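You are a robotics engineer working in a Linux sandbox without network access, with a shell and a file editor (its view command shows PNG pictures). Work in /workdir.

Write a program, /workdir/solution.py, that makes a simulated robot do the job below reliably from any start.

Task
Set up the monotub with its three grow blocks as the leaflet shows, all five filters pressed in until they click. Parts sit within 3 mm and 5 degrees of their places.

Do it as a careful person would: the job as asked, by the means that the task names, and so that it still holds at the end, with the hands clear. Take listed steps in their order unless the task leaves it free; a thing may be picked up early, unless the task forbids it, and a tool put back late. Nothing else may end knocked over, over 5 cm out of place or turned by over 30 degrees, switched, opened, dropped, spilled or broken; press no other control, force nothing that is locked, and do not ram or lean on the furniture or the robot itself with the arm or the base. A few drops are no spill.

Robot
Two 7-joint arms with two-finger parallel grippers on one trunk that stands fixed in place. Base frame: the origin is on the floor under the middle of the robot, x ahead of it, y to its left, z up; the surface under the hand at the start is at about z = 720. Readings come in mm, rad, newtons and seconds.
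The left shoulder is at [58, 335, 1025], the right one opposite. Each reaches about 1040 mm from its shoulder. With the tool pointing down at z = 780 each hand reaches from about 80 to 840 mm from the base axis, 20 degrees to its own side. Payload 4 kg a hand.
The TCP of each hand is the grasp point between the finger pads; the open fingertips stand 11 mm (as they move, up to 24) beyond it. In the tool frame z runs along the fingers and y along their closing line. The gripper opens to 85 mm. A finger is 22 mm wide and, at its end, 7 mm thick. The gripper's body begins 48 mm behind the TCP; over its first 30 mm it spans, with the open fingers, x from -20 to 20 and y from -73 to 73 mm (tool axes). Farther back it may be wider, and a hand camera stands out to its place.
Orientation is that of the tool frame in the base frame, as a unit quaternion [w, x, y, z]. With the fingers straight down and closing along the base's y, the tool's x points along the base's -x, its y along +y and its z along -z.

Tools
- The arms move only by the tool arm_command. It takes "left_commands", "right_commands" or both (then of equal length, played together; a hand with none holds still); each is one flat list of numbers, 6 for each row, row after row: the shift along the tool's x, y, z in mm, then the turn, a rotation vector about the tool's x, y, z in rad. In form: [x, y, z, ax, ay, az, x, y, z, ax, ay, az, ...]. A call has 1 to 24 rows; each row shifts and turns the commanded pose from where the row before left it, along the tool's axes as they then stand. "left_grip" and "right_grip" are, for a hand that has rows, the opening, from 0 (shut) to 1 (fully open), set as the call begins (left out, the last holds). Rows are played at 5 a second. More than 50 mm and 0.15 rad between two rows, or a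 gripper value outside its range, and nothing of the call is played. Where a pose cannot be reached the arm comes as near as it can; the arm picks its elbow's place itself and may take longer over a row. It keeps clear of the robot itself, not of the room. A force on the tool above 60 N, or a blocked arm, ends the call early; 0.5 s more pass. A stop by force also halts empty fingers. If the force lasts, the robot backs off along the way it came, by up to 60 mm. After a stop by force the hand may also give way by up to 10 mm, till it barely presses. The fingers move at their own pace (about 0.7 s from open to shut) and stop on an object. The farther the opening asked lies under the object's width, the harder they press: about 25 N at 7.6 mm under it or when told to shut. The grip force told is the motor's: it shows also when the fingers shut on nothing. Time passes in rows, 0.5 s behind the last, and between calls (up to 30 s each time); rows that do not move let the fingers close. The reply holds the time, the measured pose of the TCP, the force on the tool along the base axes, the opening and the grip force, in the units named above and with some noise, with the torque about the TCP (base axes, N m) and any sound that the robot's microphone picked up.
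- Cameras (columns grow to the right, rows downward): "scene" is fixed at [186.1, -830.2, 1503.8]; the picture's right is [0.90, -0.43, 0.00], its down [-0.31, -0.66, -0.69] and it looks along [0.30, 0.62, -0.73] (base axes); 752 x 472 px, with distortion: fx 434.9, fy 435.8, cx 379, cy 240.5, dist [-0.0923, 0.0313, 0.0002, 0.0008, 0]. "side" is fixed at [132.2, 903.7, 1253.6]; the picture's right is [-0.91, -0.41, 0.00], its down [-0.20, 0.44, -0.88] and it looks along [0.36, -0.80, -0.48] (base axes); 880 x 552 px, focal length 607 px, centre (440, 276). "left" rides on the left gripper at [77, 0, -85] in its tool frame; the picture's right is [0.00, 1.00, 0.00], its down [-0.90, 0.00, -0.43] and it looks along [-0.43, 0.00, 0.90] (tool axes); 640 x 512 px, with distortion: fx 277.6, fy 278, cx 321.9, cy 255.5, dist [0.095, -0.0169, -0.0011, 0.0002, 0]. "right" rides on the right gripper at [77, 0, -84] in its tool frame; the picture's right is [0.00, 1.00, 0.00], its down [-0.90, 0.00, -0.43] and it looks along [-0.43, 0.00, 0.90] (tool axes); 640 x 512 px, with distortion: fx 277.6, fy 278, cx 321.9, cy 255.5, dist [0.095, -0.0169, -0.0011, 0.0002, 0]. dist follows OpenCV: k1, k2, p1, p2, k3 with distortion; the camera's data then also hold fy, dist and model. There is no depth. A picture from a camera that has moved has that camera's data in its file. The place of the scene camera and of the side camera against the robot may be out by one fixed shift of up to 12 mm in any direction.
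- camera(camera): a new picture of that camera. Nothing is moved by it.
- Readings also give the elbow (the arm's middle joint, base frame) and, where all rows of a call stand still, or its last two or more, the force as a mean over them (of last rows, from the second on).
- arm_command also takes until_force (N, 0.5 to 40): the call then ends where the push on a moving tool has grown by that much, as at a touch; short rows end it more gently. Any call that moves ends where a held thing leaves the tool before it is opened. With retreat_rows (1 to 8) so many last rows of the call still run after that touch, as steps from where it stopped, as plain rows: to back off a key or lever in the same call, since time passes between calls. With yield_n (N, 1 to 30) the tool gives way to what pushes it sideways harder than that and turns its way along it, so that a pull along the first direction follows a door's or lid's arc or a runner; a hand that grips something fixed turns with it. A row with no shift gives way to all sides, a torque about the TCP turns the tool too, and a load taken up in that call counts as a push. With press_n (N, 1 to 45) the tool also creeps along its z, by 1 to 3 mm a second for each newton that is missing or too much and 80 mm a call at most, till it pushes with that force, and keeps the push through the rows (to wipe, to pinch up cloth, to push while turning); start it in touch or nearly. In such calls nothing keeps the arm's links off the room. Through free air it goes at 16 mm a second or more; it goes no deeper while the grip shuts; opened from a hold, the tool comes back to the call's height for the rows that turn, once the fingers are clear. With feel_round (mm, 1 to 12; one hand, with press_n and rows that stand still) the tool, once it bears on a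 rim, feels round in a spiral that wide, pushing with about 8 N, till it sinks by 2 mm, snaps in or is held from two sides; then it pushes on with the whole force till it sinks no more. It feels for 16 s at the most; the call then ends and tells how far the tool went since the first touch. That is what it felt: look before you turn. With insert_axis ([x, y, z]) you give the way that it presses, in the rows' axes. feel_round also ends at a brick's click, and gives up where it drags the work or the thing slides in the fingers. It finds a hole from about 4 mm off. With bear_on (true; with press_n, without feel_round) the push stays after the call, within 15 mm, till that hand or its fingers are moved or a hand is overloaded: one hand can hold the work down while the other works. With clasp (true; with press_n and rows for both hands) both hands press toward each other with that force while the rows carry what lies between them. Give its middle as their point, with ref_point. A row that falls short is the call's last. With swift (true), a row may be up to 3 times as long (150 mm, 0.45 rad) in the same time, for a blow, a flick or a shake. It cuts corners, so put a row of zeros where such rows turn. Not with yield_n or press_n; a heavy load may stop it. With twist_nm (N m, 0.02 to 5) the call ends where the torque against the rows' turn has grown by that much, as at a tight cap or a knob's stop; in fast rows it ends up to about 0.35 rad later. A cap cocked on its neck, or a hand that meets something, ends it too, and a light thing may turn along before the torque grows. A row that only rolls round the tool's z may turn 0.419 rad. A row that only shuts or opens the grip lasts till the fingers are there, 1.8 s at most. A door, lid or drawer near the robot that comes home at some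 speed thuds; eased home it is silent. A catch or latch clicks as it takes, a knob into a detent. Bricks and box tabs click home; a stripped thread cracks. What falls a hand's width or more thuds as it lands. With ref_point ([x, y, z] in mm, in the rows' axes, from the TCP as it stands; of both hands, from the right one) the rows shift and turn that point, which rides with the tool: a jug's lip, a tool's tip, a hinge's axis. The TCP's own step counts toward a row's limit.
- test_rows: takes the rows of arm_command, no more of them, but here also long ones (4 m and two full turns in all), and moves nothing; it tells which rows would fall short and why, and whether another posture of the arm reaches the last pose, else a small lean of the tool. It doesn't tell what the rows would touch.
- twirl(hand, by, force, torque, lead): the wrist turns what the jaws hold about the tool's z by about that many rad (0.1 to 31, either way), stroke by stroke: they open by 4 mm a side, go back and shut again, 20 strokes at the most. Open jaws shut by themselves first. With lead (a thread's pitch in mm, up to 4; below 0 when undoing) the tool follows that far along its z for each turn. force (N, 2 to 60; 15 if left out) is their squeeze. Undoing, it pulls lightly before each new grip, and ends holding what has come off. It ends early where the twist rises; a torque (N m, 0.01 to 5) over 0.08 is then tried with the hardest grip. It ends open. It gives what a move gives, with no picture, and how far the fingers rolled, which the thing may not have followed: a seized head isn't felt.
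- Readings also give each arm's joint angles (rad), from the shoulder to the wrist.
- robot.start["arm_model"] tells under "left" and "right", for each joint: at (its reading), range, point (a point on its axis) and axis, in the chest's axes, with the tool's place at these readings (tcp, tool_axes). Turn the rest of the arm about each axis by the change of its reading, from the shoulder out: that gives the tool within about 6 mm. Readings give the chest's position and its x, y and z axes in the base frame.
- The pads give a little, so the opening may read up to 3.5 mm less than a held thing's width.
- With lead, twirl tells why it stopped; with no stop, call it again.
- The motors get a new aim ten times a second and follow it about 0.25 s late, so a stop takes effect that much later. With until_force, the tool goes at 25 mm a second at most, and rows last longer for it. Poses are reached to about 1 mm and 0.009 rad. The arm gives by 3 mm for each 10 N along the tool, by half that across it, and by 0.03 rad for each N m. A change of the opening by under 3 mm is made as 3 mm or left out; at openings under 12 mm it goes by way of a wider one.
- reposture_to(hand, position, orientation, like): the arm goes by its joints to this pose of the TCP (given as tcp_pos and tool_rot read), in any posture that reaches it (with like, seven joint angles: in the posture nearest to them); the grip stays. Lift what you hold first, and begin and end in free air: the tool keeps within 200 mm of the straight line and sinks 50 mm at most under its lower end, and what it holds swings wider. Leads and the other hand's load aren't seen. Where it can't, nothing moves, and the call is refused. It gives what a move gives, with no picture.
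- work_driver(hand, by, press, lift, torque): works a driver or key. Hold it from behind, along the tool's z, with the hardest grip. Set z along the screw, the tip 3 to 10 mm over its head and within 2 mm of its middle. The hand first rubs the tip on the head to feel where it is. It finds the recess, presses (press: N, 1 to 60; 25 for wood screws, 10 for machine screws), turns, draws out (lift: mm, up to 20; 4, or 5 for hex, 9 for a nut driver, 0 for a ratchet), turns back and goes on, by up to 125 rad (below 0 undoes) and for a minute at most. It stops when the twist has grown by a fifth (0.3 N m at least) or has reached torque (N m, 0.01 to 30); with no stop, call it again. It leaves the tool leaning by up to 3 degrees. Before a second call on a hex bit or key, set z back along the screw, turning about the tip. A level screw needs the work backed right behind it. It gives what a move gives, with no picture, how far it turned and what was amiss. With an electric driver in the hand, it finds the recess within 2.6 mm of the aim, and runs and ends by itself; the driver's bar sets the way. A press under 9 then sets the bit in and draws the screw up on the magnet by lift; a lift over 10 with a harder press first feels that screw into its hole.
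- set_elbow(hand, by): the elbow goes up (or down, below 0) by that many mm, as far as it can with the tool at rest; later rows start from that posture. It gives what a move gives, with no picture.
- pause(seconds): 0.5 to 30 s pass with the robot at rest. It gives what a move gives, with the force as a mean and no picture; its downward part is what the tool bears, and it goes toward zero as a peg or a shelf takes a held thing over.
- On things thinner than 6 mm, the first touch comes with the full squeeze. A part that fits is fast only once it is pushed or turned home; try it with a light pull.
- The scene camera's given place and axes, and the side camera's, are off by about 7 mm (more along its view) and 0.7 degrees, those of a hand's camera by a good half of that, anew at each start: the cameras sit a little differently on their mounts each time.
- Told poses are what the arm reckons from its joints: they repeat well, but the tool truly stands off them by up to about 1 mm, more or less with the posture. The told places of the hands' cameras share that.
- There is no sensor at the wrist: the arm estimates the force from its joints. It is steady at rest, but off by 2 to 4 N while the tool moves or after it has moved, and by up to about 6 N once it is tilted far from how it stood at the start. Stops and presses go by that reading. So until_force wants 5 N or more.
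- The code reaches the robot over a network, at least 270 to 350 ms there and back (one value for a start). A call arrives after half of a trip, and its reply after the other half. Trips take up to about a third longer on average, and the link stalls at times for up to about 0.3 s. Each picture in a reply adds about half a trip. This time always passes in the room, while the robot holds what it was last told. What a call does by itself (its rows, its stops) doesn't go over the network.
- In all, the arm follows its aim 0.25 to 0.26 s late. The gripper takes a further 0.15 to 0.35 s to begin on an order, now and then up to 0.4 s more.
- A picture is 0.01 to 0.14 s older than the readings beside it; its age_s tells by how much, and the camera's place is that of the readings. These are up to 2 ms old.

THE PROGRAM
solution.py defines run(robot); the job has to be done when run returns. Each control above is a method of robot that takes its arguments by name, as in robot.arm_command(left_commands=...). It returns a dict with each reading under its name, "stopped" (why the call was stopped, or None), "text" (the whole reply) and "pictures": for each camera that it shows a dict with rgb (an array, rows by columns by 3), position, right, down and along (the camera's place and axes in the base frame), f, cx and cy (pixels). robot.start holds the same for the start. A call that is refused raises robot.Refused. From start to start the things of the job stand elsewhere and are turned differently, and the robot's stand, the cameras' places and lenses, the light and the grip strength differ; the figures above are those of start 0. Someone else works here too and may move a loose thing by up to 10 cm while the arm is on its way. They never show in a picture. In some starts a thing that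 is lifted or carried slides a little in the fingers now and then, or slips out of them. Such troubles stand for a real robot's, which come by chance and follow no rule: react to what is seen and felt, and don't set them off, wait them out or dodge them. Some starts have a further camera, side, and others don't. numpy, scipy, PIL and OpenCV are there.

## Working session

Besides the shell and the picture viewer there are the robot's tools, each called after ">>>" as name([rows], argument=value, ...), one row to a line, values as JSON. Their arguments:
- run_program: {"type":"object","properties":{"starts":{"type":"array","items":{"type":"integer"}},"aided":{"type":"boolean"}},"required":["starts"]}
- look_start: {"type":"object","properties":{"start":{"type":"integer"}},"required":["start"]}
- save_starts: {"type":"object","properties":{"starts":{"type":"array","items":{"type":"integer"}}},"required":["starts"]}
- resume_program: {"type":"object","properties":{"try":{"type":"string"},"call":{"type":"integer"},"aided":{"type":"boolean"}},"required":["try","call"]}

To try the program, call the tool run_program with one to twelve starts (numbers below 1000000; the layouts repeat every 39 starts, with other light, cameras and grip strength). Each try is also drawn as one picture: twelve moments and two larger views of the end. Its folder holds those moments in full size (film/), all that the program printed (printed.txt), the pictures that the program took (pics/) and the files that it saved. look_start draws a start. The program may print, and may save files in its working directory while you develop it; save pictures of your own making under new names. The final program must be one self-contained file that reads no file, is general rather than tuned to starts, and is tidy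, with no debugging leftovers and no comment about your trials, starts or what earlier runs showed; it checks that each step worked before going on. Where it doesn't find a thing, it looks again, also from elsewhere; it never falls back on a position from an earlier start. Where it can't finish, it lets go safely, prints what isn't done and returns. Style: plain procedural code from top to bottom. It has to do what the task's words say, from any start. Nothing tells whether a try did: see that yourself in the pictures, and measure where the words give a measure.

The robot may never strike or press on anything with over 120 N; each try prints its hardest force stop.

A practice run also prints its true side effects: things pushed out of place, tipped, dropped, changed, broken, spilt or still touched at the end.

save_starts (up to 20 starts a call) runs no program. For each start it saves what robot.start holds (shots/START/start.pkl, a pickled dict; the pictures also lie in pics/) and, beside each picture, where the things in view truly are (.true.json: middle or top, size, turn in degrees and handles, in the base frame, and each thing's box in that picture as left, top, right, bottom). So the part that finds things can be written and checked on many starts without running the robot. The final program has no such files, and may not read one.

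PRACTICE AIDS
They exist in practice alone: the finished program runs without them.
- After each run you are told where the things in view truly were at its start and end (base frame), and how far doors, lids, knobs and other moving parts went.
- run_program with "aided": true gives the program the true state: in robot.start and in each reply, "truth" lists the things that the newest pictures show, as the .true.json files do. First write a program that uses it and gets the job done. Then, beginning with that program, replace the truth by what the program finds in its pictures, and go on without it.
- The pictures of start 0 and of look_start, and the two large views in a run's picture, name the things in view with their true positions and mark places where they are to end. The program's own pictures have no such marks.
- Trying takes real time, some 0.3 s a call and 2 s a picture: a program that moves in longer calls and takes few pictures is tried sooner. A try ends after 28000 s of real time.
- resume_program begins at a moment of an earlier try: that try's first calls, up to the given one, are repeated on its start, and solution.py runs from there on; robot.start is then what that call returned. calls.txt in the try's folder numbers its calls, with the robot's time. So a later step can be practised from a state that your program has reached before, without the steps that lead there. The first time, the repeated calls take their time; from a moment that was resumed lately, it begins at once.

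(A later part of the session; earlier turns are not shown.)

```bash
cd /workdir; cat src/a_base.py src/b_shapes.py
```

```text
"""Sets up the monotub with two arms, guided by the two hand cameras.

The parts are found by their colours and measured by fitting models of their edges to the pictures.
For each step of the leaflet a grip is planned, the part is taken, measured in the fingers, brought
to its seat and checked there. After a setback the table is looked over again and the step retried.

Lengths are in mm and angles in degrees. A pose is a 4 x 4 matrix, in the base frame unless said
otherwise. Each part has its own frame in the middle of its underside, with z up as it sits in the
finished kit.
"""
from functools import lru_cache
from itertools import islice, product
from types import SimpleNamespace as Record

import cv2
import numpy as np
from numpy.linalg import inv, norm
from scipy.spatial import ConvexHull
from scipy.spatial.transform import Rotation

TABLE = 720.0
HANDS = ('left', 'right')
OTHER = {'left': 'right', 'right': 'left'}
SIDE = {'left': 1, 'right': -1}
SHOULDER = {hand: np.array([58.0, 335.0 * SIDE[hand], 1025.0]) for hand in HANDS}
UPPER_ARM, FOREARM, WRIST_TO_TCP = 421.0, 314.0, 309.0
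NEAREST, FARTHEST = 256.0, 726.0    # shoulder to wrist
OPEN = 85.0
UP = np.array([0.0, 0.0, 1.0])

BOT = Record()    # the robot and its latest readings
KIT = Record()    # what is known of the things on the table


class Setback(Exception):
    """A step did not go as it should."""


def expect(condition, otherwise):
    if not condition:
        note('SETBACK', otherwise)  #D
        raise Setback(otherwise)


# ---------------------------------------------------------------- poses

def at(x=0.0, y=0.0, z=0.0):
    pose = np.eye(4)
    pose[:3, 3] = x, y, z
    return pose


def turn(vector):
    pose = np.eye(4)
    pose[:3, :3] = cv2.Rodrigues(np.radians(np.array(vector, float)))[0]
    return pose


def rx(angle):
    return turn([angle, 0, 0])


def ry(angle):
    return turn([0, angle, 0])


def rz(angle):
    return turn([0, 0, angle])


def about(point, rotation):
    return at(*point) @ rotation @ at(*-np.array(point))


def shifted(pose, shift):
    return at(*shift) @ pose


def raised(pose, height):
    return at(z=height) @ pose


def carry(pose, points):
    return np.asarray(points, float) @ pose[:3, :3].T + pose[:3, 3]


def unit(vectors):
    return vectors / np.maximum(norm(vectors, axis=-1, keepdims=True), 1e-9)


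def angle_of(cosine):
    return np.degrees(np.arccos(np.clip(cosine, -1, 1)))


def apart(a, b):
    """The distance and the angle between two poses."""
    return norm(a[:3, 3] - b[:3, 3]), angle_of((np.trace(a[:3, :3].T @ b[:3, :3]) - 1) / 2)


def heading(vector):
    return np.degrees(np.arctan2(vector[1], vector[0]))


def tilt_of(pose):
    return angle_of(pose[2, 2])


def halfway(a, b):
    """The mean of two poses that differ by a shift and a turn about their z."""
    change = inv(a) @ b
    return a @ at(*change[:3, 3] / 2) @ rz(heading(change[:3, 0]) / 2)


def pointing(yaw, pitch=0.0, roll=0.0):
    """The tool pointing down. At yaw 0 its camera is on the robot's side; pitch raises the camera."""
    return rz(yaw) @ ry(pitch) @ rx(roll) @ ry(180)


def way_out(tool, slant=0.0):
    """A way up that runs along the finger pads: the steepest one, or one at a slant to that."""
    return turn(slant * tool[:3, 1])[:3, :3] @ unit(UP - tool[:3, 1] * tool[2, 1])


# ---------------------------------------------------------------- moving the arms

def wrist_of(pose):
    return pose[:3, 3] - WRIST_TO_TCP * pose[:3, 2]


def elbow_of(hand, pose):
    """Where the elbow is with the tool at a pose, if it is as high as it can be."""
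    line = wrist_of(pose) - SHOULDER[hand]
    along = min((UPPER_ARM ** 2 - FOREARM ** 2 + line @ line) / (2 * norm(line)), UPPER_ARM)
    upward = unit(UP - unit(line) * unit(line)[2])
    return SHOULDER[hand] + along * unit(line) + np.sqrt(UPPER_ARM ** 2 - along ** 2) * upward


def tool_angles(hand, pose, twist=0.0):
    """Yaw, pitch and roll of the tool, the yaw counted through the range of the last joint."""
    level = (pose @ ry(180))[:3, :3]
    middle = heading(wrist_of(pose) - SHOULDER[hand]) + SIDE[hand] * (180 - twist)
    yaw = middle + (heading(level[:, 0]) - middle + 180) % 360 - 180
    return np.array([yaw, -np.degrees(np.arcsin(level[2, 0])), heading(level[2, :0:-1])])


def within_reach(hand, pose):
    """The pose, drawn in level toward the shoulder if the arm is too short for it."""
    line = wrist_of(pose) - SHOULDER[hand]
    excess = norm(line[:2]) - np.sqrt(max((FARTHEST + 6) ** 2 - line[2] ** 2, 1))
    return at(*(-max(excess, 0) * unit(line[:2]))) @ pose


def path_through(hand, poses, step):
    """Poses a step apart that lead from where the hand is through the given ones."""
    path = [BOT.tool[hand]]
    twist = np.degrees(BOT.reply[hand + '_joint angles'][6])
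    place, angles = path[0][:3, 3], tool_angles(hand, path[0], twist)
    for pose in poses:
        shift, swing = pose[:3, 3] - place, tool_angles(hand, pose) - angles
        if apart(pose, path[-1])[1] < 10 and abs(swing[0]) > 180:
            swing[0] -= 360 * np.sign(swing[0])
        count = int(max(norm(shift) / step, np.abs(swing).sum() / 8)) + 1
        path += [within_reach(hand, at(*(place + share * shift)) @ pointing(*(angles + share * swing)))
                 for share in np.arange(1, count + 1) / count]
        place, angles = pose[:3, 3], angles + swing
    return path


def rows_along(path):
    steps = [inv(a) @ b for a, b in zip(path, path[1:])]
    return [[*step[:3, 3], *Rotation.from_matrix(step[:3, :3]).as_rotvec()] for step in steps]


def keep(reply):
    BOT.reply = reply
    BOT.heard += str(reply.get('heard') or '')
    for hand in HANDS:
        w, x, y, z = reply[hand + '_tool_rot']
        BOT.tool[hand] = at(*reply[hand + '_tcp_pos'])
        BOT.tool[hand][:3, :3] = Rotation.from_quat([x, y, z, w]).as_matrix()


def width_of(hand):
    return BOT.reply[hand + '_grip_width']


def force_on(hand):
    return np.array(BOT.reply[hand + '_contact_force'])


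def send(rows, rest, opening=None, **options):
    """Sends rows for each hand named, and then some that stand still. Tells whether they ran to their end."""
    count = max(len(some) for some in rows.values()) + rest
    if opening is not None:
        options.update({hand + '_grip': float(np.clip(opening / OPEN, 0, 1)) for hand in rows})
    for first in range(0, count, 24):
        for hand, some in rows.items():
            some = (some + [[0.0] * 6] * count)[first:min(first + 24, count)]
            options[hand + '_commands'] = [float(value) for row in some for value in row]
        try:
            keep(BOT.robot.arm_command(**options))
        except BOT.robot.Refused as refusal:
            raise Setback(f'a move was refused: {refusal}')
        if BOT.reply['stopped']:
            note('stopped', BOT.reply['stopped'][:90], {h: (show(BOT.tool[h]), force_on(h)) for h in rows})  #D
            return False
    return True


def move(ways, step=40.0, rest=1, **options):
    """Moves each hand named in ways through its poses. Tells whether the move ran to its end."""
    return send({hand: rows_along(path_through(hand, poses, step)) for hand, poses in ways.items()}, rest, **options)


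def nudge(shifts):
    """Shifts the aim of each hand named in shifts, also where it bears on something."""
    send({hand: [[*(shift @ BOT.tool[hand][:3, :3]), 0, 0, 0]] for hand, shift in shifts.items()}, 1)


def set_grip(hand, opening):
    """Opens or shuts a hand where it is. Returns the opening that it comes to."""
    send({hand: []}, 3, opening)
    return width_of(hand)


def viewpoint(place, yaw, pitch):
    """The tool pose that puts the hand's camera at a place."""
    return at(*place) @ pointing(yaw, pitch) @ at(-77, 0, 85)


# ---------------------------------------------------------------- shapes
# An outline is a set of points with their outward normals. An edge is a set of samples, each a
# point, a tangent and the normals of the two faces that meet there; it shows in a picture where
# just one of the two faces the camera. A solid is convex and given by its bounding planes.

TOP, UNDER, OUTER, INNER, NONE = (0, 1), (0, -1), (1, 0), (-1, 0), (0, 0)    # (outward, up)


def spokes(count, phase=0.0):
    angle = (np.arange(count) + phase) * 2 * np.pi / count
    return np.c_[np.cos(angle), np.sin(angle)]


def spread(half, spacing):
    count = max(int(2 * half / spacing), 1)
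    return ((np.arange(count) + 0.5) / count * 2 - 1) * half


def circle(count=40):
    return np.zeros((count, 2)), spokes(count)


def sides(normals, distances, halves, spacing):
    pairs = [(normal * distance + normal[::-1] * [-along, along], normal)
             for normal, distance, half in zip(normals, distances, halves) for along in spread(half, spacing)]
    return np.array(pairs).swapaxes(0, 1)


def rectangle(x, y, corner, spacing):
    return sides(spokes(4), [x, y] * 2, [y - corner, x - corner] * 2, spacing)


def loop(outline, grow, z, face, other=NONE):
    """The edge that runs along an outline, grown outward, at height z."""
    points, normals = outline
    outward = np.c_[normals, np.zeros(len(points))]
    return np.stack([np.c_[points + grow * normals, np.full(len(points), z)], np.cross(UP, outward),
                     outward * face[0] + UP * face[1], outward * other[0] + UP * other[1]], axis=1)


def flanks(radius, low, high, count=40, corner=(0, 0)):
    """The upright edges of a cylinder, a regular prism or a box with round corners."""
    samples = []
    for before, between, after in zip(spokes(count), spokes(count, 0.5), spokes(count, 1)):
        for z in spread((high - low) / 2, 3 + (high - low) / 12) + (high + low) / 2:
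            samples.append([[*(np.sign(between) * corner + radius * between), z], UP, [*before, 0], [*after, 0]])
    return np.array(samples, float)


def profile(outline, corners):
    """The outer edges of a body whose section runs through corners (outward, up), bottom first."""
    way = unit(np.diff(np.array(corners, float), axis=0))
    faces = way[:, ::-1] * [1, -1]
    return [loop(outline, *corners[k], faces[k - 1], faces[k]) for k in range(1, len(way))
            if faces[k - 1] @ way[k] < 0]


def moved_edges(pose, edges):
    edges = edges @ pose[:3, :3].T
    edges[:, 0] += pose[:3, 3]
    return edges


def moved_solids(pose, solids):
    return np.asarray(solids) @ inv(pose)


def prism(corners, low, high):
    """An upright solid on a convex polygon whose corners run anticlockwise."""
    corners = np.array(corners, float)
    normals = unit(np.roll(corners, -1, axis=0) - corners)[:, ::-1] * [1, -1]
    walls = np.c_[normals, np.zeros(len(corners)), -(normals * corners).sum(axis=1)]
    return np.resize(np.r_[walls, [[0, 0, 1, -high], [0, 0, -1, low]]], (14, 4))


def box(x, y, low, high, middle=(0, 0)):
    return prism(np.array([(x, y), (-x, y), (-x, -y), (x, -y)]) + middle, low, high)


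def drum(radius, low, high, middle=(0, 0), count=12):
    return prism(spokes(count, 0.5) * radius / np.cos(np.pi / count) + middle, low, high)


def distances(points, solids):
    """How far each point lies outside the nearest of the solids; below 0 inside one."""
    return (solids[..., :3] @ points.T + solids[..., 3:]).max(axis=1).min(axis=0, initial=1e3)


def shadows(solids):
    """The solids together with all that lies under them."""
    return np.where(solids[..., 2:3] < -0.02, (0, 0, 0, -1e3), solids)


def screened(points, eye, solids):
    """Which points the solids hide from the eye."""
    at_point = solids[..., :3] @ points.T + solids[..., 3:] + 1.3
    change = (solids[..., :3] @ eye + solids[..., 3] + 1.3)[..., None] - at_point
    share = -at_point / np.where(change == 0, 1e-9, change)
    enters = np.where(change < 0, share, 0).max(axis=1, initial=0)
    leaves = np.where(change >= 0, share, 1).min(axis=1, initial=1)
    return (enters < leaves).any(axis=0)


# ---------------------------------------------------------------- the gripper

def fingertip(opening):
    """How far the fingertips stand beyond the TCP."""
    return 11 + 0.93 * (np.sqrt(57.15 ** 2 - (37.6 - (OPEN - opening) / 2) ** 2) - 43.04)


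def gripper_solids(opening):
    """Fingers, links, palm and body in the tool frame; the camera's housing comes last."""
    y, tip, knuckle = opening / 2, fingertip(opening), -84 + 0.28 * (OPEN - opening)
    finger = [(y, tip), (y, tip - 40), (y + 13, tip - 40), (y + 13, tip - 8), (y + 7, tip)]
    links = [(y, tip - 37), (min(y, 6), -80), (69, -95), (69 + y / 10, knuckle), (y + 32, tip - 45), (y + 14, tip - 37)]
    inner = [(y, tip - 40), (min(y, 6), -80), (22, -90), (y + 13, tip - 47)]
    half = moved_solids(rz(90) @ rx(90), [prism(finger, -11, 11), prism(links, -14, 14), prism(inner, -20, 20)])
    return np.r_[half, moved_solids(rz(180), half),
                 [box(22, 40, -100, -56), drum(44, -WRIST_TO_TCP, -78), box(9, 18, -125, -84, (-45, 0)),
                  box(48, 30, -125, -72, (50, 0))]]


@lru_cache
def gripper_skin(opening):
    """Points all over the surface of the gripper, in the tool frame; they thin out toward the wrist."""
    solids = gripper_solids(opening)
    points = np.mgrid[-58:104:5, -80:81:5, -130:30:5].reshape(3, -1).T.astype(float)
    points = points[np.abs(distances(points, solids) - 1.5) < 3.5]
    for _ in range(3):
        depths = solids[..., :3] @ points.T + solids[..., 3:]
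        nearest = depths.max(axis=1).argmin(axis=0)
        depths = depths[nearest, :, np.arange(len(points))]
        points -= solids[nearest, depths.argmax(axis=1), :3] * depths.max(axis=1)[:, None]
    return np.concatenate([points] + [loop(circle(20), 46, z, TOP)[:, 0] for z in range(-340, -130, 12)])


# The bright strips on the sides of the two open finger pads, in the tool frame.
PAD_STRIPS = np.concatenate([moved_edges(at(11, y, -9) @ ry(90), loop(rectangle(17.24, 2.55, 1, 1.5), 0, 0, TOP))
                             for y in (-46.66, 46.66)])


# ---------------------------------------------------------------- the parts
# Besides its edges and solids a kind of part has patches: the colour, the heights and the plan of
# what a picture shows of it. Its likenesses are the turns that leave it as it is, and its period is
# the least of them about its z. A fit that bears out a greater share of its edges than sure is trusted.

VENTS = [at(0, y, 92) @ rz(yaw) @ at(158, 0, -18.5) for yaw in (0, 180) for y in (-45, 45)]
GAUGE_HOLE, NOZZLE_HOLE, FAN_HOLE = (-88, 42), (-88, -50), (85, 0)


def slab(x, y, middle=(0, 0)):
    return lambda points: (np.abs(points - middle) - (x, y)).max(axis=-1)


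def disc(radius, middle=(0, 0)):
    return lambda points: norm(points - middle, axis=-1) - radius


def band(plan, half):
    return lambda points: np.abs(plan(points)) - half


def union(*plans):
    return lambda points: np.min([plan(points) for plan in plans], axis=0)


def kind_of(name, period, edges, solids, patches, sure=0.62, likenesses=None):
    edges = np.concatenate(edges)
    return Record(name=name, period=period, edges=edges, solids=np.array(solids), patches=patches, sure=sure,
                  likenesses=likenesses or [rz(yaw) for yaw in range(0, 360, period or 15)],
                  radius=norm(edges[:, 0, :2], axis=1).max(), middle=UP * edges[:, 0, 2].max() / 2)


def tub_kind():
    rim = rectangle(145, 100, 12, 8)
    edges = [loop(rim, 0, 129.1, TOP), loop(rim, -2.7, 129, TOP)]
    solids = [box(145, 100, 0, 4)]
    for side in (-1, 1):
        solids += [box(1.5, 100, 0, 130, (143.5 * side, 0)), box(145, 1.5, 0, 130, (0, 98.5 * side))]
    for vent in VENTS:
        axis = vent @ at(-158, 0, 18.5) @ ry(90)
        grommet = [loop(circle(), 18.8, 154, TOP, OUTER), loop(circle(), 18.8, 145.2, UNDER, OUTER),
                   flanks(18.6, 147, 153), loop(circle(), 11.7, 154, TOP, INNER),
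                   loop(circle(), 13.1, 142, UNDER, INNER)]
        edges += [moved_edges(axis, edge) for edge in grommet]
        solids.append(moved_solids(axis, drum(19, 145, 154)))
    grommets = union(*[slab(6, 14, (x, y)) for x in (-148, 148) for y in (-45, 45)])
    patches = [('line', [130], band(slab(144, 99), 3.5)), ('dark', [92], grommets), ('grey', [6, 124], slab(145, 100))]
    return kind_of('tub', 180, edges, solids, patches, 0.48)


def grid_kind():
    edges = profile(rectangle(138.1, 93.1, 3, 7), [(-9, 1.1), (0, 1.1), (0, 5), (-1.2, 7.2), (-9, 7.2)])
    for x in (-82.5, 0, 82.5):
        edges += [moved_edges(at(x), loop(rectangle(34.5, 72.1, 6, 12), grow, 19.1, TOP)) for grow in (0, -2.2)]
    for x in (-41.4, 41.4):
        edges += [moved_edges(at(x), loop(rectangle(3, 25, 2, 5), 0, 38.5, TOP, OUTER))]
    return kind_of('drain grid', 180, edges,
                   [box(137, 92, 0, 8)] + [box(3, 25, 7, 40, (x, 0)) for x in (-41.4, 41.4)],
                   [('dark', [7], slab(137, 92))], 0.53)


def block_kind():
    arc = [(4 * x, 4 * z) for x, z in spokes(20, 0.5)[:5]]
    corners = [(-9, 0)] + [(x, 4 - z) for x, z in arc[::-1]] + [(x, 55.5 + z) for x, z in arc] + [(-9, 59.5)]
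    edges = profile(rectangle(23.5, 61, 1, 6), corners) + [flanks(4, 7, 53, 20, (23.5, 61))]
    return kind_of('grow block', 180, edges, [box(27.5, 65, 0, 59.5)], [('cream', [8, 52], slab(27.5, 65))], 0.72)


def lid_kind():
    edges = profile(rectangle(151, 106, 6, 9), [(-9, 0), (0, 0), (0, 14.1), (-9, 14.1)])
    for hole, outer, inner, bore in ((GAUGE_HOLE, 25, 20.9, 20.4), (NOZZLE_HOLE, 16, 11.3, 11)):
        collar = [loop(circle(), outer, 18.8, TOP), loop(circle(), inner, 18.8, TOP, INNER),
                  loop(circle(), bore, 9.9, UNDER, INNER)]
        edges += [moved_edges(at(*hole), edge) for edge in collar]
    fence = [loop(rectangle(28.6, 28.6, 3, 6), grow, 21.8, TOP, face) for grow, face in ((0, OUTER), (-2, INNER))]
    fence += [loop(circle(), 21.8, 14.1, TOP, INNER), loop(circle(), 21.8, 9.9, UNDER, INNER)]
    edges += [moved_edges(at(*FAN_HOLE), edge) for edge in fence]
    edges.append(loop(rectangle(7.1, 40, 3, 7), 0, 38.5, TOP, OUTER))
    solids = [box(151, 106, 0, 10), box(7, 40, 10, 40)]
    solids += [moved_solids(at(*FAN_HOLE) @ rz(yaw), box(1, 28.6, 10, 22, (27.6, 0))) for yaw in (0, 90, 180, 270)]
    return kind_of('lid', 360, edges, solids, [('blue', [14], slab(151, 106))], 0.55)


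def vent_kind():
    head = sides(spokes(8), [18.5] * 8, [6.7] * 8, 3.3)
    edges = profile(head, [(-9, -3.85), (0, -3.85), (0, 14.3), (-9, 14.3)]) + [flanks(20, -3, 13, 8)]
    edges += profile(circle(32), [(0, -15), (9.3, -15), (11.1, -13.2), (11.1, 0)])
    edges += [flanks(11.1, -13, -5), loop(circle(32), 14.5, 14.5, TOP)]
    axis = at(z=18.5) @ ry(90)
    return kind_of('vent filter', 360, [moved_edges(axis, edge) for edge in edges],
                   moved_solids(axis, [drum(18.5, -3.85, 14.3, count=8), drum(10.8, -14.5, 0)]),
                   [('orange', [13, 24], union(slab(9, 18.5, (5.2, 0)), slab(9, 10, (-6, 0))))],
                   likenesses=[about(axis[:3, 3], rx(roll)) for roll in range(0, 360, 45)])


def nozzle_kind():
    edges = profile(circle(32), [(0, 0), (8.8, 0), (10.3, 1.5), (10.3, 13.4), (14.8, 13.4), (14.8, 28.9), (12.8, 30.9),
                                 (6, 30.9), (6, 44), (0, 44)])
    edges += [flanks(10.3, 3, 12), flanks(14.8, 14, 28), flanks(6, 32, 43), loop(circle(20), 4, 44, TOP)]
    return kind_of('mist nozzle', 0, edges, [drum(10.3, 1, 14), drum(14.8, 13.4, 29), drum(6, 29, 44)],
                   [('green', [15, 27], disc(15))])


def gauge_kind():
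    edges = profile(circle(), [(0, 0), (18, 0), (19.5, 1.5), (19.5, 12.3), (25, 12.3), (25, 24), (23, 26), (0, 26)])
    edges += [flanks(19.5, 3, 11), flanks(25, 13, 23), loop(circle(), 19.9, 25.6, TOP)]
    return kind_of('humidity gauge', 0, edges, [drum(19.5, 1, 13), drum(25, 12.3, 25)],
                   [('white', [25], band(disc(22.5), 3)), ('grey', [14, 24], disc(25))])


def fan_kind():
    edges = profile(rectangle(25, 25, 4, 4), [(-9, 0), (0, 0), (0, 24), (-9, 24)])
    edges += [flanks(3, 2, 22, 20, (22, 22)), loop(circle(), 21.8, 24, TOP), loop(circle(24), 8.5, 15.7, TOP, OUTER)]
    walls = [moved_solids(rz(yaw), box(1.5, 25, 12, 24, (23.5, 0))) for yaw in (0, 90, 180, 270)]
    return kind_of('fan', 90, edges, [box(25, 25, 0, 12)] + walls,
                   [('dark', [4, 22], slab(25, 25)), ('white', [16], disc(8.5))], 0.54)


def cap_kind():
    edges = profile(circle(), [(0, 0), (19.3, 0), (20.3, 1), (20.3, 5), (24.9, 5), (24.9, 17), (24, 18), (0, 18)])
    edges += [flanks(24.9, 6, 16), loop(circle(), 19.9, 18.8, TOP)]
    return kind_of('fan filter', 0, edges, [drum(20.3, 0, 6), drum(24.9, 5, 17.5)],
                   [('yellow', [17], band(disc(22.5), 3)), ('white', [18], disc(20))])


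TUB, GRID, BLOCK, LID, VENT = tub_kind(), grid_kind(), block_kind(), lid_kind(), vent_kind()
NOZZLE, GAUGE, FAN, CAP = nozzle_kind(), gauge_kind(), fan_kind(), cap_kind()
PARTS = [TUB, LID, GRID] + [BLOCK] * 3 + [VENT] * 4 + [NOZZLE, GAUGE, FAN, CAP]
```

```bash
cd /workdir; cat src/c_vision.py src/d_track.py
```

```text
# ---------------------------------------------------------------- pictures

MOUNT = np.array([[0, -0.9028, -0.43, 76.85], [1, 0, 0, 0], [0, -0.43, 0.9028, -84.8], [0, 0, 0, 1]])
WOOD = np.array([140.0, 99.0, 80.0])    # the table's colour, which sets the white balance


def arm_solids(hand):
    """The gripper and the forearm of an arm as it stands."""
    tool, elbow = BOT.tool[hand], np.array(BOT.reply[hand + '_elbow'])
    along = unit(wrist_of(tool) - elbow)
    forearm = at(*elbow) @ rz(heading(along)) @ ry(angle_of(along[2]))
    return np.r_[moved_solids(tool, gripper_solids(width_of(hand))),
                 moved_solids(forearm, [drum(55, -50, FOREARM + 50)])]


def view_of(hand, picture):
    """A hand camera's picture with the pose of the tool and what of the robot may be in the way."""
    axes = np.array([picture['right'], picture['down'], picture['along']]).T
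    BOT.tool[hand][:3, :3] = Rotation.from_matrix(axes @ MOUNT[:3, :3].T).as_matrix()
    image = cv2.GaussianBlur(picture['rgb'].astype(np.float32), (0, 0), 0.6)
    some = image[::4, ::4].reshape(-1, 3) + 2
    red, green = np.log(some[:, :2] / some[:, 2:]).T
    wood = (red > 0.3) & (red < 0.85) & (green > 0.15 * red) & (green < 0.55 * red) & (some[:, 0] > 70)
    if wood.mean() > 0.04:
        BOT.gain[hand] = WOOD / np.median(some[wood], axis=0)
    lens = np.array([[picture['f'], 0, picture['cx']], [0, picture['fy'], picture['cy']], [0, 0, 1]])
    own = moved_solids(BOT.tool[hand], gripper_solids(width_of(hand) - 1)[:-1])
    return Record(hand=hand, tool=BOT.tool[hand].copy(), lens=lens, dist=np.array(picture['dist'], float),
                  image=image * np.float32(BOT.gain[hand]), robot=np.r_[own, arm_solids(OTHER[hand])], masks={})


def look(hand):
    return view_of(hand, BOT.robot.camera(camera=hand)['pictures'][hand])


def camera_of(view):
    return view.tool @ BOT.mount[view.hand]


def project(view, points):
    """The pixels of points; far outside the picture for those that are not before the camera."""
    local = carry(inv(camera_of(view)), points)
    x, y = np.moveaxis(np.clip(local[..., :2] / np.maximum(local[..., 2:], 1e-3), -1.3, 1.3), -1, 0)
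    k1, k2, p1, p2, k3 = view.dist
    r = x * x + y * y
    gain = 1 + r * (k1 + r * (k2 + r * k3))
    bent = np.stack([x * gain + 2 * p1 * x * y + p2 * (r + 2 * x * x),
                     y * gain + 2 * p2 * x * y + p1 * (r + 2 * y * y)], axis=-1)
    return bent * view.lens.diagonal()[:2] + view.lens[:2, 2]


def sample(image, pixels, method=cv2.INTER_LINEAR):
    return cv2.remap(image, pixels.astype(np.float32), None, method)


def masks_of(view):
    """Where the picture has each of the kit's colours, thin lines, and a view clear of the robot."""
    if not view.masks:
        r, g, b = np.moveaxis(view.image + 2, -1, 0)
        red, green = np.log(r / b), np.log(g / b)
        grey = (np.abs(red - 0.05) < 0.3) & (np.abs(green) < 0.25)
        bright = np.log(g)
        slope = np.hypot(cv2.Sobel(bright, -1, 1, 0), cv2.Sobel(bright, -1, 0, 1))
        masks = {'blue': red < -0.35, 'green': g > 1.2 * np.maximum(r, b), 'grey': grey,
                 'orange': (red > 0.88) & (green < 0.6 * red) & (r > 60),
                 'yellow': (green > 0.4) & (green > 0.7 * red) & (r > g),
                 'dark': (g < 85) & (np.abs(red) < 0.28), 'white': grey & (g > 150),
                 'cream': (green > 0.58 * red - 0.05) & (red > -0.08) & (g > 125 - 200 * np.clip(red, 0, 0.3)),
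                 'line': np.clip(slope / 0.5, 0, 1)}
        view.masks = {name: mask.astype(np.float32) for name, mask in masks.items()}
        height, width = g.shape
        pixels = np.mgrid[3.5:height:8, 3.5:width:8][::-1].reshape(2, -1).T
        rays = cv2.undistortPoints(pixels[:, None].copy(), view.lens, view.dist)[:, 0]
        camera = camera_of(view)
        hidden = screened(carry(camera, np.c_[rays, np.ones(len(rays))] * 700), camera[:3, 3], view.robot)
        clear = cv2.erode(np.float32(~hidden).reshape(-1, (width + 4) // 8), np.ones((3, 3)))
        view.masks['clear'] = cv2.resize(clear, (width, height))
    return view.masks


# ---------------------------------------------------------------- fitting edges

def edge_offsets(view, pixels, across, reach):
    """For each pixel how far across its edge the picture's own edge lies, and how strong that is."""
    steps = np.arange(-reach - 1, reach + 1.01, 0.5)
    lines = pixels[:, None] + steps[:, None] * across[:, None]
    along = across[:, None, ::-1] * [1, -1]
    colours = sum(sample(view.image, lines + k * along, cv2.INTER_CUBIC) for k in (-1, 0, 1)) / 3
    slope = norm(colours[:, 2:] - colours[:, :-2], axis=2)
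    before, here, after = slope[:, :-2], slope[:, 1:-1], slope[:, 2:]
    peaks = (here > before) * (here >= after) * np.sqrt(here) * np.exp(-(steps[2:-2] / reach) ** 2)
    best = np.arange(len(peaks)), peaks.argmax(axis=1)
    bend = np.minimum(before[best] - 2 * here[best] + after[best], -1e-6)
    found = peaks[best] > 0
    return (steps[2:-2][best[1]] + (before[best] - after[best]) / bend / 4) * found, here[best] * found


def showing(view, edges, solids):
    """Which samples of the edges the view shows."""
    eye = camera_of(view)[:3, 3]
    sight = eye - edges[:, 0]
    pixels = project(view, edges[:, 0])
    shown = ((edges[:, 2] * sight).sum(axis=1) > 0) != ((edges[:, 3] * sight).sum(axis=1) > 0)
    shown &= ((pixels > 5) & (pixels < np.array(view.image.shape[1::-1]) - 6)).all(axis=1)
    shown[shown] = ~screened(edges[shown, 0], eye, solids)
    return shown


def compare(view, edges, reach):
    """Sets edges against the picture: offsets (pixels), their weights, and how they change per mm."""
    points, tangents = edges[:, 0], edges[:, 1]
    pixels = project(view, points)
    across = unit(project(view, points + 0.1 * tangents) - pixels)[:, ::-1] * [1, -1]
    aside = unit(np.cross(tangents, camera_of(view)[:3, 3] - points))
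    slopes = aside * ((project(view, points + 0.1 * aside) - pixels) * across).sum(axis=1, keepdims=True) * 10
    offsets, strengths = edge_offsets(view, pixels, across, reach)
    return offsets, np.clip(strengths / 12, 0, 1) ** 2 / (1 + (offsets / (0.3 * reach)) ** 2), slopes


def levers(points, slopes, pose):
    """How the offsets change with a shift and a turn of the pose along its own axes."""
    turns = np.radians(np.cross(points - pose[:3, 3], slopes))
    return np.c_[slopes @ pose[:3, :3], turns @ pose[:3, :3]]


def nudged(pose, change):
    return pose @ at(*change[:3]) @ turn(change[3:])


def leeway(frame, pose, play):
    """The stiffness that holds a pose whose play is given along and about the axes of a frame."""
    axes = np.kron(np.eye(2), frame[:3, :3].T @ pose[:3, :3])
    return axes.T @ np.diag(1 / np.square(play)) @ axes


def seen_edges(view, kind, pose, others):
    """The edges of a part at a pose that a view shows, with the solids of other things about."""
    edges = moved_edges(pose, kind.edges)
    own = moved_solids(pose, kind.solids[5:] if kind is TUB else kind.solids)
    return edges[showing(view, edges, np.r_[view.robot, own, others])]


def fit(kind, pose, views, others, stiffness, reaches=(7, 5, 4, 3, 2.5, 2, 2, 1.5)):
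    """Moves a pose till the part's edges lie on those of the pictures.

    Returns the pose, the share of its visible edges that the pictures bear out, and their number.
    """
    middle = at(*kind.middle)
    frame, change = pose @ middle, np.zeros(6)
    for turn_no, reach in enumerate(reaches):
        if turn_no % 3 == 0:
            pose = nudged(frame, change) @ inv(middle)
            shown = [(view, moved_edges(inv(pose @ middle), seen_edges(view, kind, pose, others))) for view in views]
        here, normal, pull, borne = nudged(frame, change), stiffness.copy(), -stiffness @ change, [[]]
        for view, edges in shown:
            if len(edges):
                edges = moved_edges(here, edges)
                offsets, weights, slopes = compare(view, edges, reach)
                lever = levers(edges[:, 0], slopes, here)
                normal += lever.T @ (lever * weights[:, None])
                pull += lever.T @ (weights * offsets)
                borne.append(weights * (1 + (offsets / (0.3 * reach)) ** 2) * (np.abs(offsets) < 0.9))
        change += np.linalg.solve(normal, pull)
    borne = np.concatenate(borne)
    return Record(pose=nudged(frame, change) @ inv(middle), share=borne.sum() / (len(borne) + 4), count=len(borne))


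# ---------------------------------------------------------------- searching by colour

def candidates(kind, views, middle, half, level, count):
    """The poses, upright on a level and near a place, where the views best show a part's colours."""
    cell = 4.0 if kind.radius > 100 else 2.0
    size = int(kind.radius / cell) + 6
    xs, ys = (np.arange(-h - size * cell, h + size * cell, cell) + m for m, h in zip(middle, half))
    plan = np.stack(np.meshgrid(xs, ys, indexing='ij'), axis=-1)
    maps = []
    for colour, heights, _ in kind.patches:
        total = seen = 0
        for view in views:
            masks = masks_of(view)
            pixels = [project(view, np.dstack([plan, np.full(plan.shape[:2], level + z)])) for z in heights]
            clear = np.min([sample(masks['clear'], some) for some in pixels], axis=0)
            total = total + clear * (2 * np.min([sample(masks[colour], some) for some in pixels], axis=0) - 1)
            seen = seen + clear
        maps.append(total / np.maximum(seen + 0.3, 1))
    stencil = np.mgrid[-size:size + 1, -size:size + 1].transpose(1, 2, 0) * cell
    yaws = np.arange(0, max(kind.period, 1), 4 if kind.radius > 100 else 6 if kind.radius > 50 else 15)
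    scores = np.zeros((len(yaws), len(xs) - 2 * size, len(ys) - 2 * size), np.float32)
    for score, yaw in zip(scores, yaws):
        for evidence, (_, _, shape) in zip(maps, kind.patches):
            depth = shape(stencil @ rz(yaw)[:2, :2])
            inside, around = depth < -0.5, (depth > 1) & (depth < 4 * cell)
            inside = inside * np.where(depth > -4 * cell, 1, 0.2)
            weights = np.float32(inside / inside.sum() - around / around.sum())
            score += cv2.filter2D(evidence, -1, weights)[size:-size, size:-size] / (2 * len(maps))
    plan, found = plan[size:-size, size:-size], []
    while len(found) < count and scores.max() > 0.08:
        k, i, j = np.unravel_index(scores.argmax(), scores.shape)
        found.append((at(*plan[i, j], level) @ rz(yaws[k]), scores[k, i, j]))
        scores[:, norm(plan - plan[i, j], axis=-1) < 20 + kind.radius / 5] = 0
    return found


def filling(clouds, view, mask):
    """How well each cloud of points fills a mask: its points lie within, and what is round it does not."""
    pixels, ways = project(view, clouds), spokes(12)
    rim = np.take_along_axis(pixels, (pixels @ ways.T).argmax(axis=1)[..., None], axis=1)
    within = sample(mask, pixels).mean(axis=1) + sample(mask, rim - 3 * ways).mean(axis=1)
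    return within / 2 - sample(mask, rim + 4 * ways).mean(axis=1) / 2


def tumbles(kind, views, place):
    """For each side that a part may have fallen on, level or aslant, the pose near a place in which
    it best fills its colours in the views, with a score. A swarm of poses closes in on its best."""
    random, count, masks = np.random.default_rng(0), 300, []
    points = random.choice(kind.edges[:, 0], 100) - kind.middle
    for view in views:
        mask = np.max([masks_of(view)[colour] for colour, _, _ in kind.patches], axis=0)
        mask = cv2.morphologyEx(mask, cv2.MORPH_CLOSE, np.ones((7, 7)))
        masks.append(cv2.GaussianBlur(np.where(view.masks['clear'] > 0.5, mask, 0.5), (0, 0), 2))
    for slant, side in product((0, 0.25), (ry(0), ry(90), ry(180), ry(270), rx(90), rx(270))):
        turns = Rotation.from_matrix([(rz(yaw) @ side)[:3, :3] for yaw in random.uniform(0, 360, count)])
        places = np.tile(place, (count, 1))
        for scale in np.geomspace(1, 0.05, 12):
            turns = Rotation.from_rotvec(random.normal(size=(count, 3)) * (slant, slant, 0.4) * scale) * turns
            places = places + random.normal(size=(count, 3)) * (8 + kind.radius / 5) * scale
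            clouds = points @ turns.as_matrix().swapaxes(1, 2) + places[:, None]
            lift = np.maximum(TABLE - clouds[..., 2].min(axis=1), 0)[:, None] * UP
            scores = np.mean([filling(clouds + lift[:, None], *pair) for pair in zip(views, masks)], axis=0)
            best = np.resize(np.argsort(-scores)[:30], count)
            turns, places = turns[best], (places + lift)[best]
        yield at(*places[0]) @ turn(turns[0].as_rotvec(degrees=True)) @ at(*-kind.middle), scores.max()


def speckles(pose, views, others):
    """The pattern on the top of a block in the view that faces it best, or None if none shows it."""
    face = carry(pose, np.mgrid[-20:21:2, -58:59:2, 59.5:60].reshape(3, -1).T)
    best, pattern = 0.25, None
    for view in views:
        eye, pixels = camera_of(view)[:3, 3], project(view, face[None])
        shown = sample(masks_of(view)['clear'], pixels)[0] * ~screened(face, eye, others)
        facing = unit(eye - face.mean(axis=0)) @ pose[:3, 2] * shown.mean() ** 3
        if facing > best:
            light = np.log(sample(view.image, pixels).sum(axis=2) + 10).reshape(21, -1)
            spots = cv2.GaussianBlur(light, (0, 0), 1) - cv2.GaussianBlur(light, (0, 0), 5)
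            best, pattern = facing, unit(spots.ravel())
    return pattern


# ---------------------------------------------------------------- calibrating the hand cameras

def find_pads(view):
    """Shifts a camera on its mount till the strips of the open fingers are where it shows them."""
    points = PAD_STRIPS[:, 0]
    inward = np.cross([1, 0, 0], PAD_STRIPS[:, 1]) * 1.3
    shifts = np.mgrid[-15:16:1.5, -15:16:1.5, -15:16:1.5].reshape(3, -1).T
    light = np.log(view.image[..., 1] + 10)
    inside, outside = (sample(light, project(view, carry(view.tool, points + side * inward - shifts[:, None])))
                       for side in (1, -1))
    BOT.mount[view.hand] = at(*shifts[np.clip(inside - outside, -0.2, 0.4).sum(axis=1).argmax()]) @ MOUNT


def calibrate(views, things, reaches):
    """Fits both camera mounts, and the things on the table, to the views and the fingers in them."""
    size, level = 12 + 6 * len(things), np.array([0, 1, 5])
    for reach in reaches:
        normal, pull = np.diag(np.resize([0.05] * 3 + [3.0] * 3, size)), np.zeros(size)
        for view in views:
            mount = 6 * HANDS.index(view.hand) + np.arange(6)
            sets = [(moved_edges(view.tool, PAD_STRIPS), None)]
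            sets += [(seen_edges(view, thing.kind, thing.pose, solids_of(things, thing)), k)
                     for k, thing in enumerate(things)]
            for edges, k in sets:
                if len(edges):
                    offsets, weights, slopes = compare(view, edges, reach)
                    lever = np.zeros((len(edges), size))
                    lever[:, mount] = -levers(edges[:, 0], slopes, camera_of(view))
                    if k is not None:
                        lever[:, 12 + 6 * k + level] = levers(edges[:, 0], slopes, things[k].pose)[:, level]
                    normal += lever.T @ (lever * weights[:, None])
                    pull += lever.T @ (weights * offsets)
        changes = np.linalg.solve(normal, pull).reshape(-1, 6)
        for hand, change in zip(HANDS, changes):
            BOT.mount[hand] = nudged(BOT.mount[hand], change)
        for thing, change in zip(things, changes[2:]):
            thing.pose = nudged(thing.pose, change)


def solids_of(things, *but):
    return np.concatenate([np.zeros((0, 14, 4))] + [moved_solids(thing.pose, thing.kind.solids) for thing in things
                                                    if not any(thing is other for other in but)])


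# ---------------------------------------------------------------- keeping track of the things
# A thing has a kind and a pose. It counts as placed once it belongs to the tub and moves with it.
# The play of a fit is given along and about three axes: those of the base, or of the tool for GRIPPED.

WHOLE_TABLE = (620, -40), (400, 820)    # its middle, and how far it reaches from there
RESTING = [10, 10, 0.01, 0.005, 0.005, 10]
FLOATING = [10, 10, 3, 0.005, 0.005, 10]
PERCHED = [5, 5, 2, 2, 2, 5]
FALLEN = [5, 5, 5, 5, 5, 5]
GRIPPED = [5, 0.5, 5, 1.5, 8, 1.5]


def known(thing):
    return thing.pose[2, 3] > 0


def lose(thing):
    """Puts a thing far under the place where it was last known to be."""
    thing.pose = at(*thing.pose[:2, 3], -2000)


def loose_ones(*kinds):
    """The things that are not yet placed; with kinds, those of them that are known and of these kinds."""
    loose = [thing for thing in KIT.things if not thing.placed]
    return [thing for thing in loose if known(thing) and any(thing.kind is kind for kind in kinds)] if kinds else loose


def company(thing):
    """The things that move as one with a thing."""
    return [other for other in KIT.things if other.placed] if thing.placed else [thing]


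def fit_thing(thing, pose, views, play=RESTING):
    others = np.r_[solids_of(KIT.things, *company(thing)),
                   moved_solids(pose @ inv(thing.pose), solids_of(company(thing), thing))]
    return fit(thing.kind, pose, views, others, leeway(at(), pose, play))


def search(thing, views, middle, half):
    """The best fit of a thing that stands upright in an area, away from the others of its kind, or None."""
    level = thing.pose[2, 3] if thing.placed and thing is not KIT.tub else TABLE
    twins = [carry(other.pose, other.kind.middle) for other in KIT.things
             if other.kind is thing.kind and other is not thing]
    best = None
    for pose, score in candidates(thing.kind, views, middle, half, level, 3 + len(twins)):
        if score < 0.2 or any(norm(carry(pose, thing.kind.middle) - twin) < 30 for twin in twins):
            continue
        step = {VENT.name: 30, LID.name: 180}.get(thing.kind.name, 360)
        for yaw in range(0, 360, step):
            result = fit_thing(thing, pose @ rz(yaw), views)
            result.merit = result.share + score
            if result.merit > (best.merit if best else 0.8) and result.share > 0.35:
                best = result
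    note('search', thing.kind.name, best and (show(best.pose), round(best.share, 2), round(best.merit, 2), best.count))  #D
    return best


def likest(kind, pose, other):
    """Of the poses in which a part looks as it does at a pose, the most upright and nearest to another."""
    return min((pose @ like for like in kind.likenesses), key=lambda new: 100 * tilt_of(new) + apart(new, other)[1])


def settle(thing, pose):
    """Gives a thing a new pose, and takes its company along."""
    change = likest(thing.kind, pose, thing.pose) @ inv(thing.pose)
    for other in company(thing):
        other.pose = change @ other.pose


def trim(thing, view):
    """Corrects the height of a camera on its mount by a big thing under it, whose own height is known."""
    result = fit_thing(thing, thing.pose, [view], FLOATING)
    if result.share > 0.72 and result.count > 150 and view.tool[2, 3] < 1000 and camera_of(view)[2, 2] < -0.72:
        error = np.clip((result.pose - thing.pose)[2, 3], -1.6, 1.6)
        note('trim', view.hand, round(error, 2), round(result.share, 2), result.count)  #D
        BOT.mount[view.hand] = inv(view.tool) @ raised(camera_of(view), -error / 2)


def locate(thing, views):
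    """Finds a thing again at or near its place. Returns the share of its edges that bear it out, 0 if too few."""
    result = fit_thing(thing, thing.pose, views)
    if result.share < 0.8:
        starts = [shifted(thing.pose, (*3.5 * side, 0)) for side in spokes(8)]
        result = max([result] + [fit_thing(thing, start, views) for start in starts], key=lambda some: some.share)
    note('locate', thing.kind.name, show(inv(thing.pose) @ result.pose), round(result.share, 2), result.count)  #D
    if result.share < thing.kind.sure + 0.05 and tilt_of(thing.pose) < 5:
        other = search(thing, views, thing.pose[:2, 3], (130, 130))
        if other and other.share > result.share:
            result = other
    if result.share < 0.4:
        return 0
    settle(thing, result.pose)
    if thing is KIT.top and len(views) == 1:
        trim(thing, views[0])
        settle(thing, fit_thing(thing, thing.pose, views).pose)
    return result.share


def find_in_hand(thing, view):
    """Finds how a held thing sits in the fingers, where it may have slid or swung. Tells whether it did."""
    def attempt(pose, *reaches):
        return fit(thing.kind, pose, [view], solids_of([]), leeway(view.tool, pose, GRIPPED), *reaches)
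    result = attempt(view.tool @ inv(thing.grip))
    if result.share < thing.kind.sure + 0.03:
        slides = [at(x, 0, z) @ about((0, 0, 10), ry(angle))
                  for x, z, angle in product((-6, 0, 6), (0, 6, 12), range(-40, 41, 8))]
        rough = [attempt(view.tool @ slide @ inv(thing.grip), (5, 3, 2)) for slide in slides]
        rough.sort(key=lambda some: -some.share)
        slid = max((attempt(some.pose) for some in rough[:5]), key=lambda some: some.share)
        result = slid if slid.share > result.share + 0.1 else result
    note('in hand', thing.kind.name, show(inv(view.tool) @ result.pose @ thing.grip), round(result.share, 2), result.count)  #D
    if result.share < thing.kind.sure - 0.15:
        return False
    thing.pose, thing.grip = result.pose, inv(result.pose) @ view.tool
    return True


def sightings(thing, views):
    """The likeliest places for the middle of a lost thing, which may lie at any height."""
    others, found, places = solids_of(KIT.things, thing), [], []
    for level in range(0, 140, 33):
        for pose, score in candidates(thing.kind, views, *WHOLE_TABLE, TABLE + level, 15):
            score -= norm((pose - thing.pose)[:2, 3]) / 1200 + level / 2000
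            found.append((score, carry(pose, thing.kind.middle)))
    for _, place in sorted(found, key=lambda some: -some[0]):
        if distances(place[None], others)[0] > 0 and all(norm((place - other)[:2]) > 45 for other in places):
            places.append(place)
    note('sightings', [(round(float(a), 2), b.round()) for a, b in sorted(found, key=lambda some: -some[0])[:6]], np.round(places[:3]).tolist())  #D
    return places[:3]


def fit_fallen(thing, views, place):
    """The best fit, in any attitude, of a thing near a place. A block's top is told by its speckles."""
    others, fits = solids_of(KIT.things, thing), []
    for pose, score in tumbles(thing.kind, views, place):
        result = fit_thing(thing, pose, views, FALLEN)
        result.merit = result.share + score / 2
        if distances(carry(result.pose, thing.kind.middle[None]), others)[0] > 0:
            fits.append(result)
        note('tumble', show(result.pose), round(result.share, 2), round(float(score), 2))  #D
    best = max(fits, key=lambda result: result.merit, default=None)
    if best and thing.kind is BLOCK:
        fits = [fit_thing(thing, best.pose @ about(BLOCK.middle, ry(roll) @ rz(yaw)), views, FALLEN)
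                for roll, yaw in product(range(0, 360, 90), (0, 180))]
        for result in fits:
            pattern = speckles(result.pose, views, others)
            match = 0.35 if pattern is None else max([0] + [pattern @ other for other in KIT.speckles])
            result.merit = result.share + match / 2
            note('speckles', show(result.pose), round(result.share, 2), pattern is not None and (np.array(KIT.speckles) @ pattern).round(2))  #D
        best = max(fits, key=lambda result: result.merit - tilt_of(result.pose) / 1e4)
    return best
```

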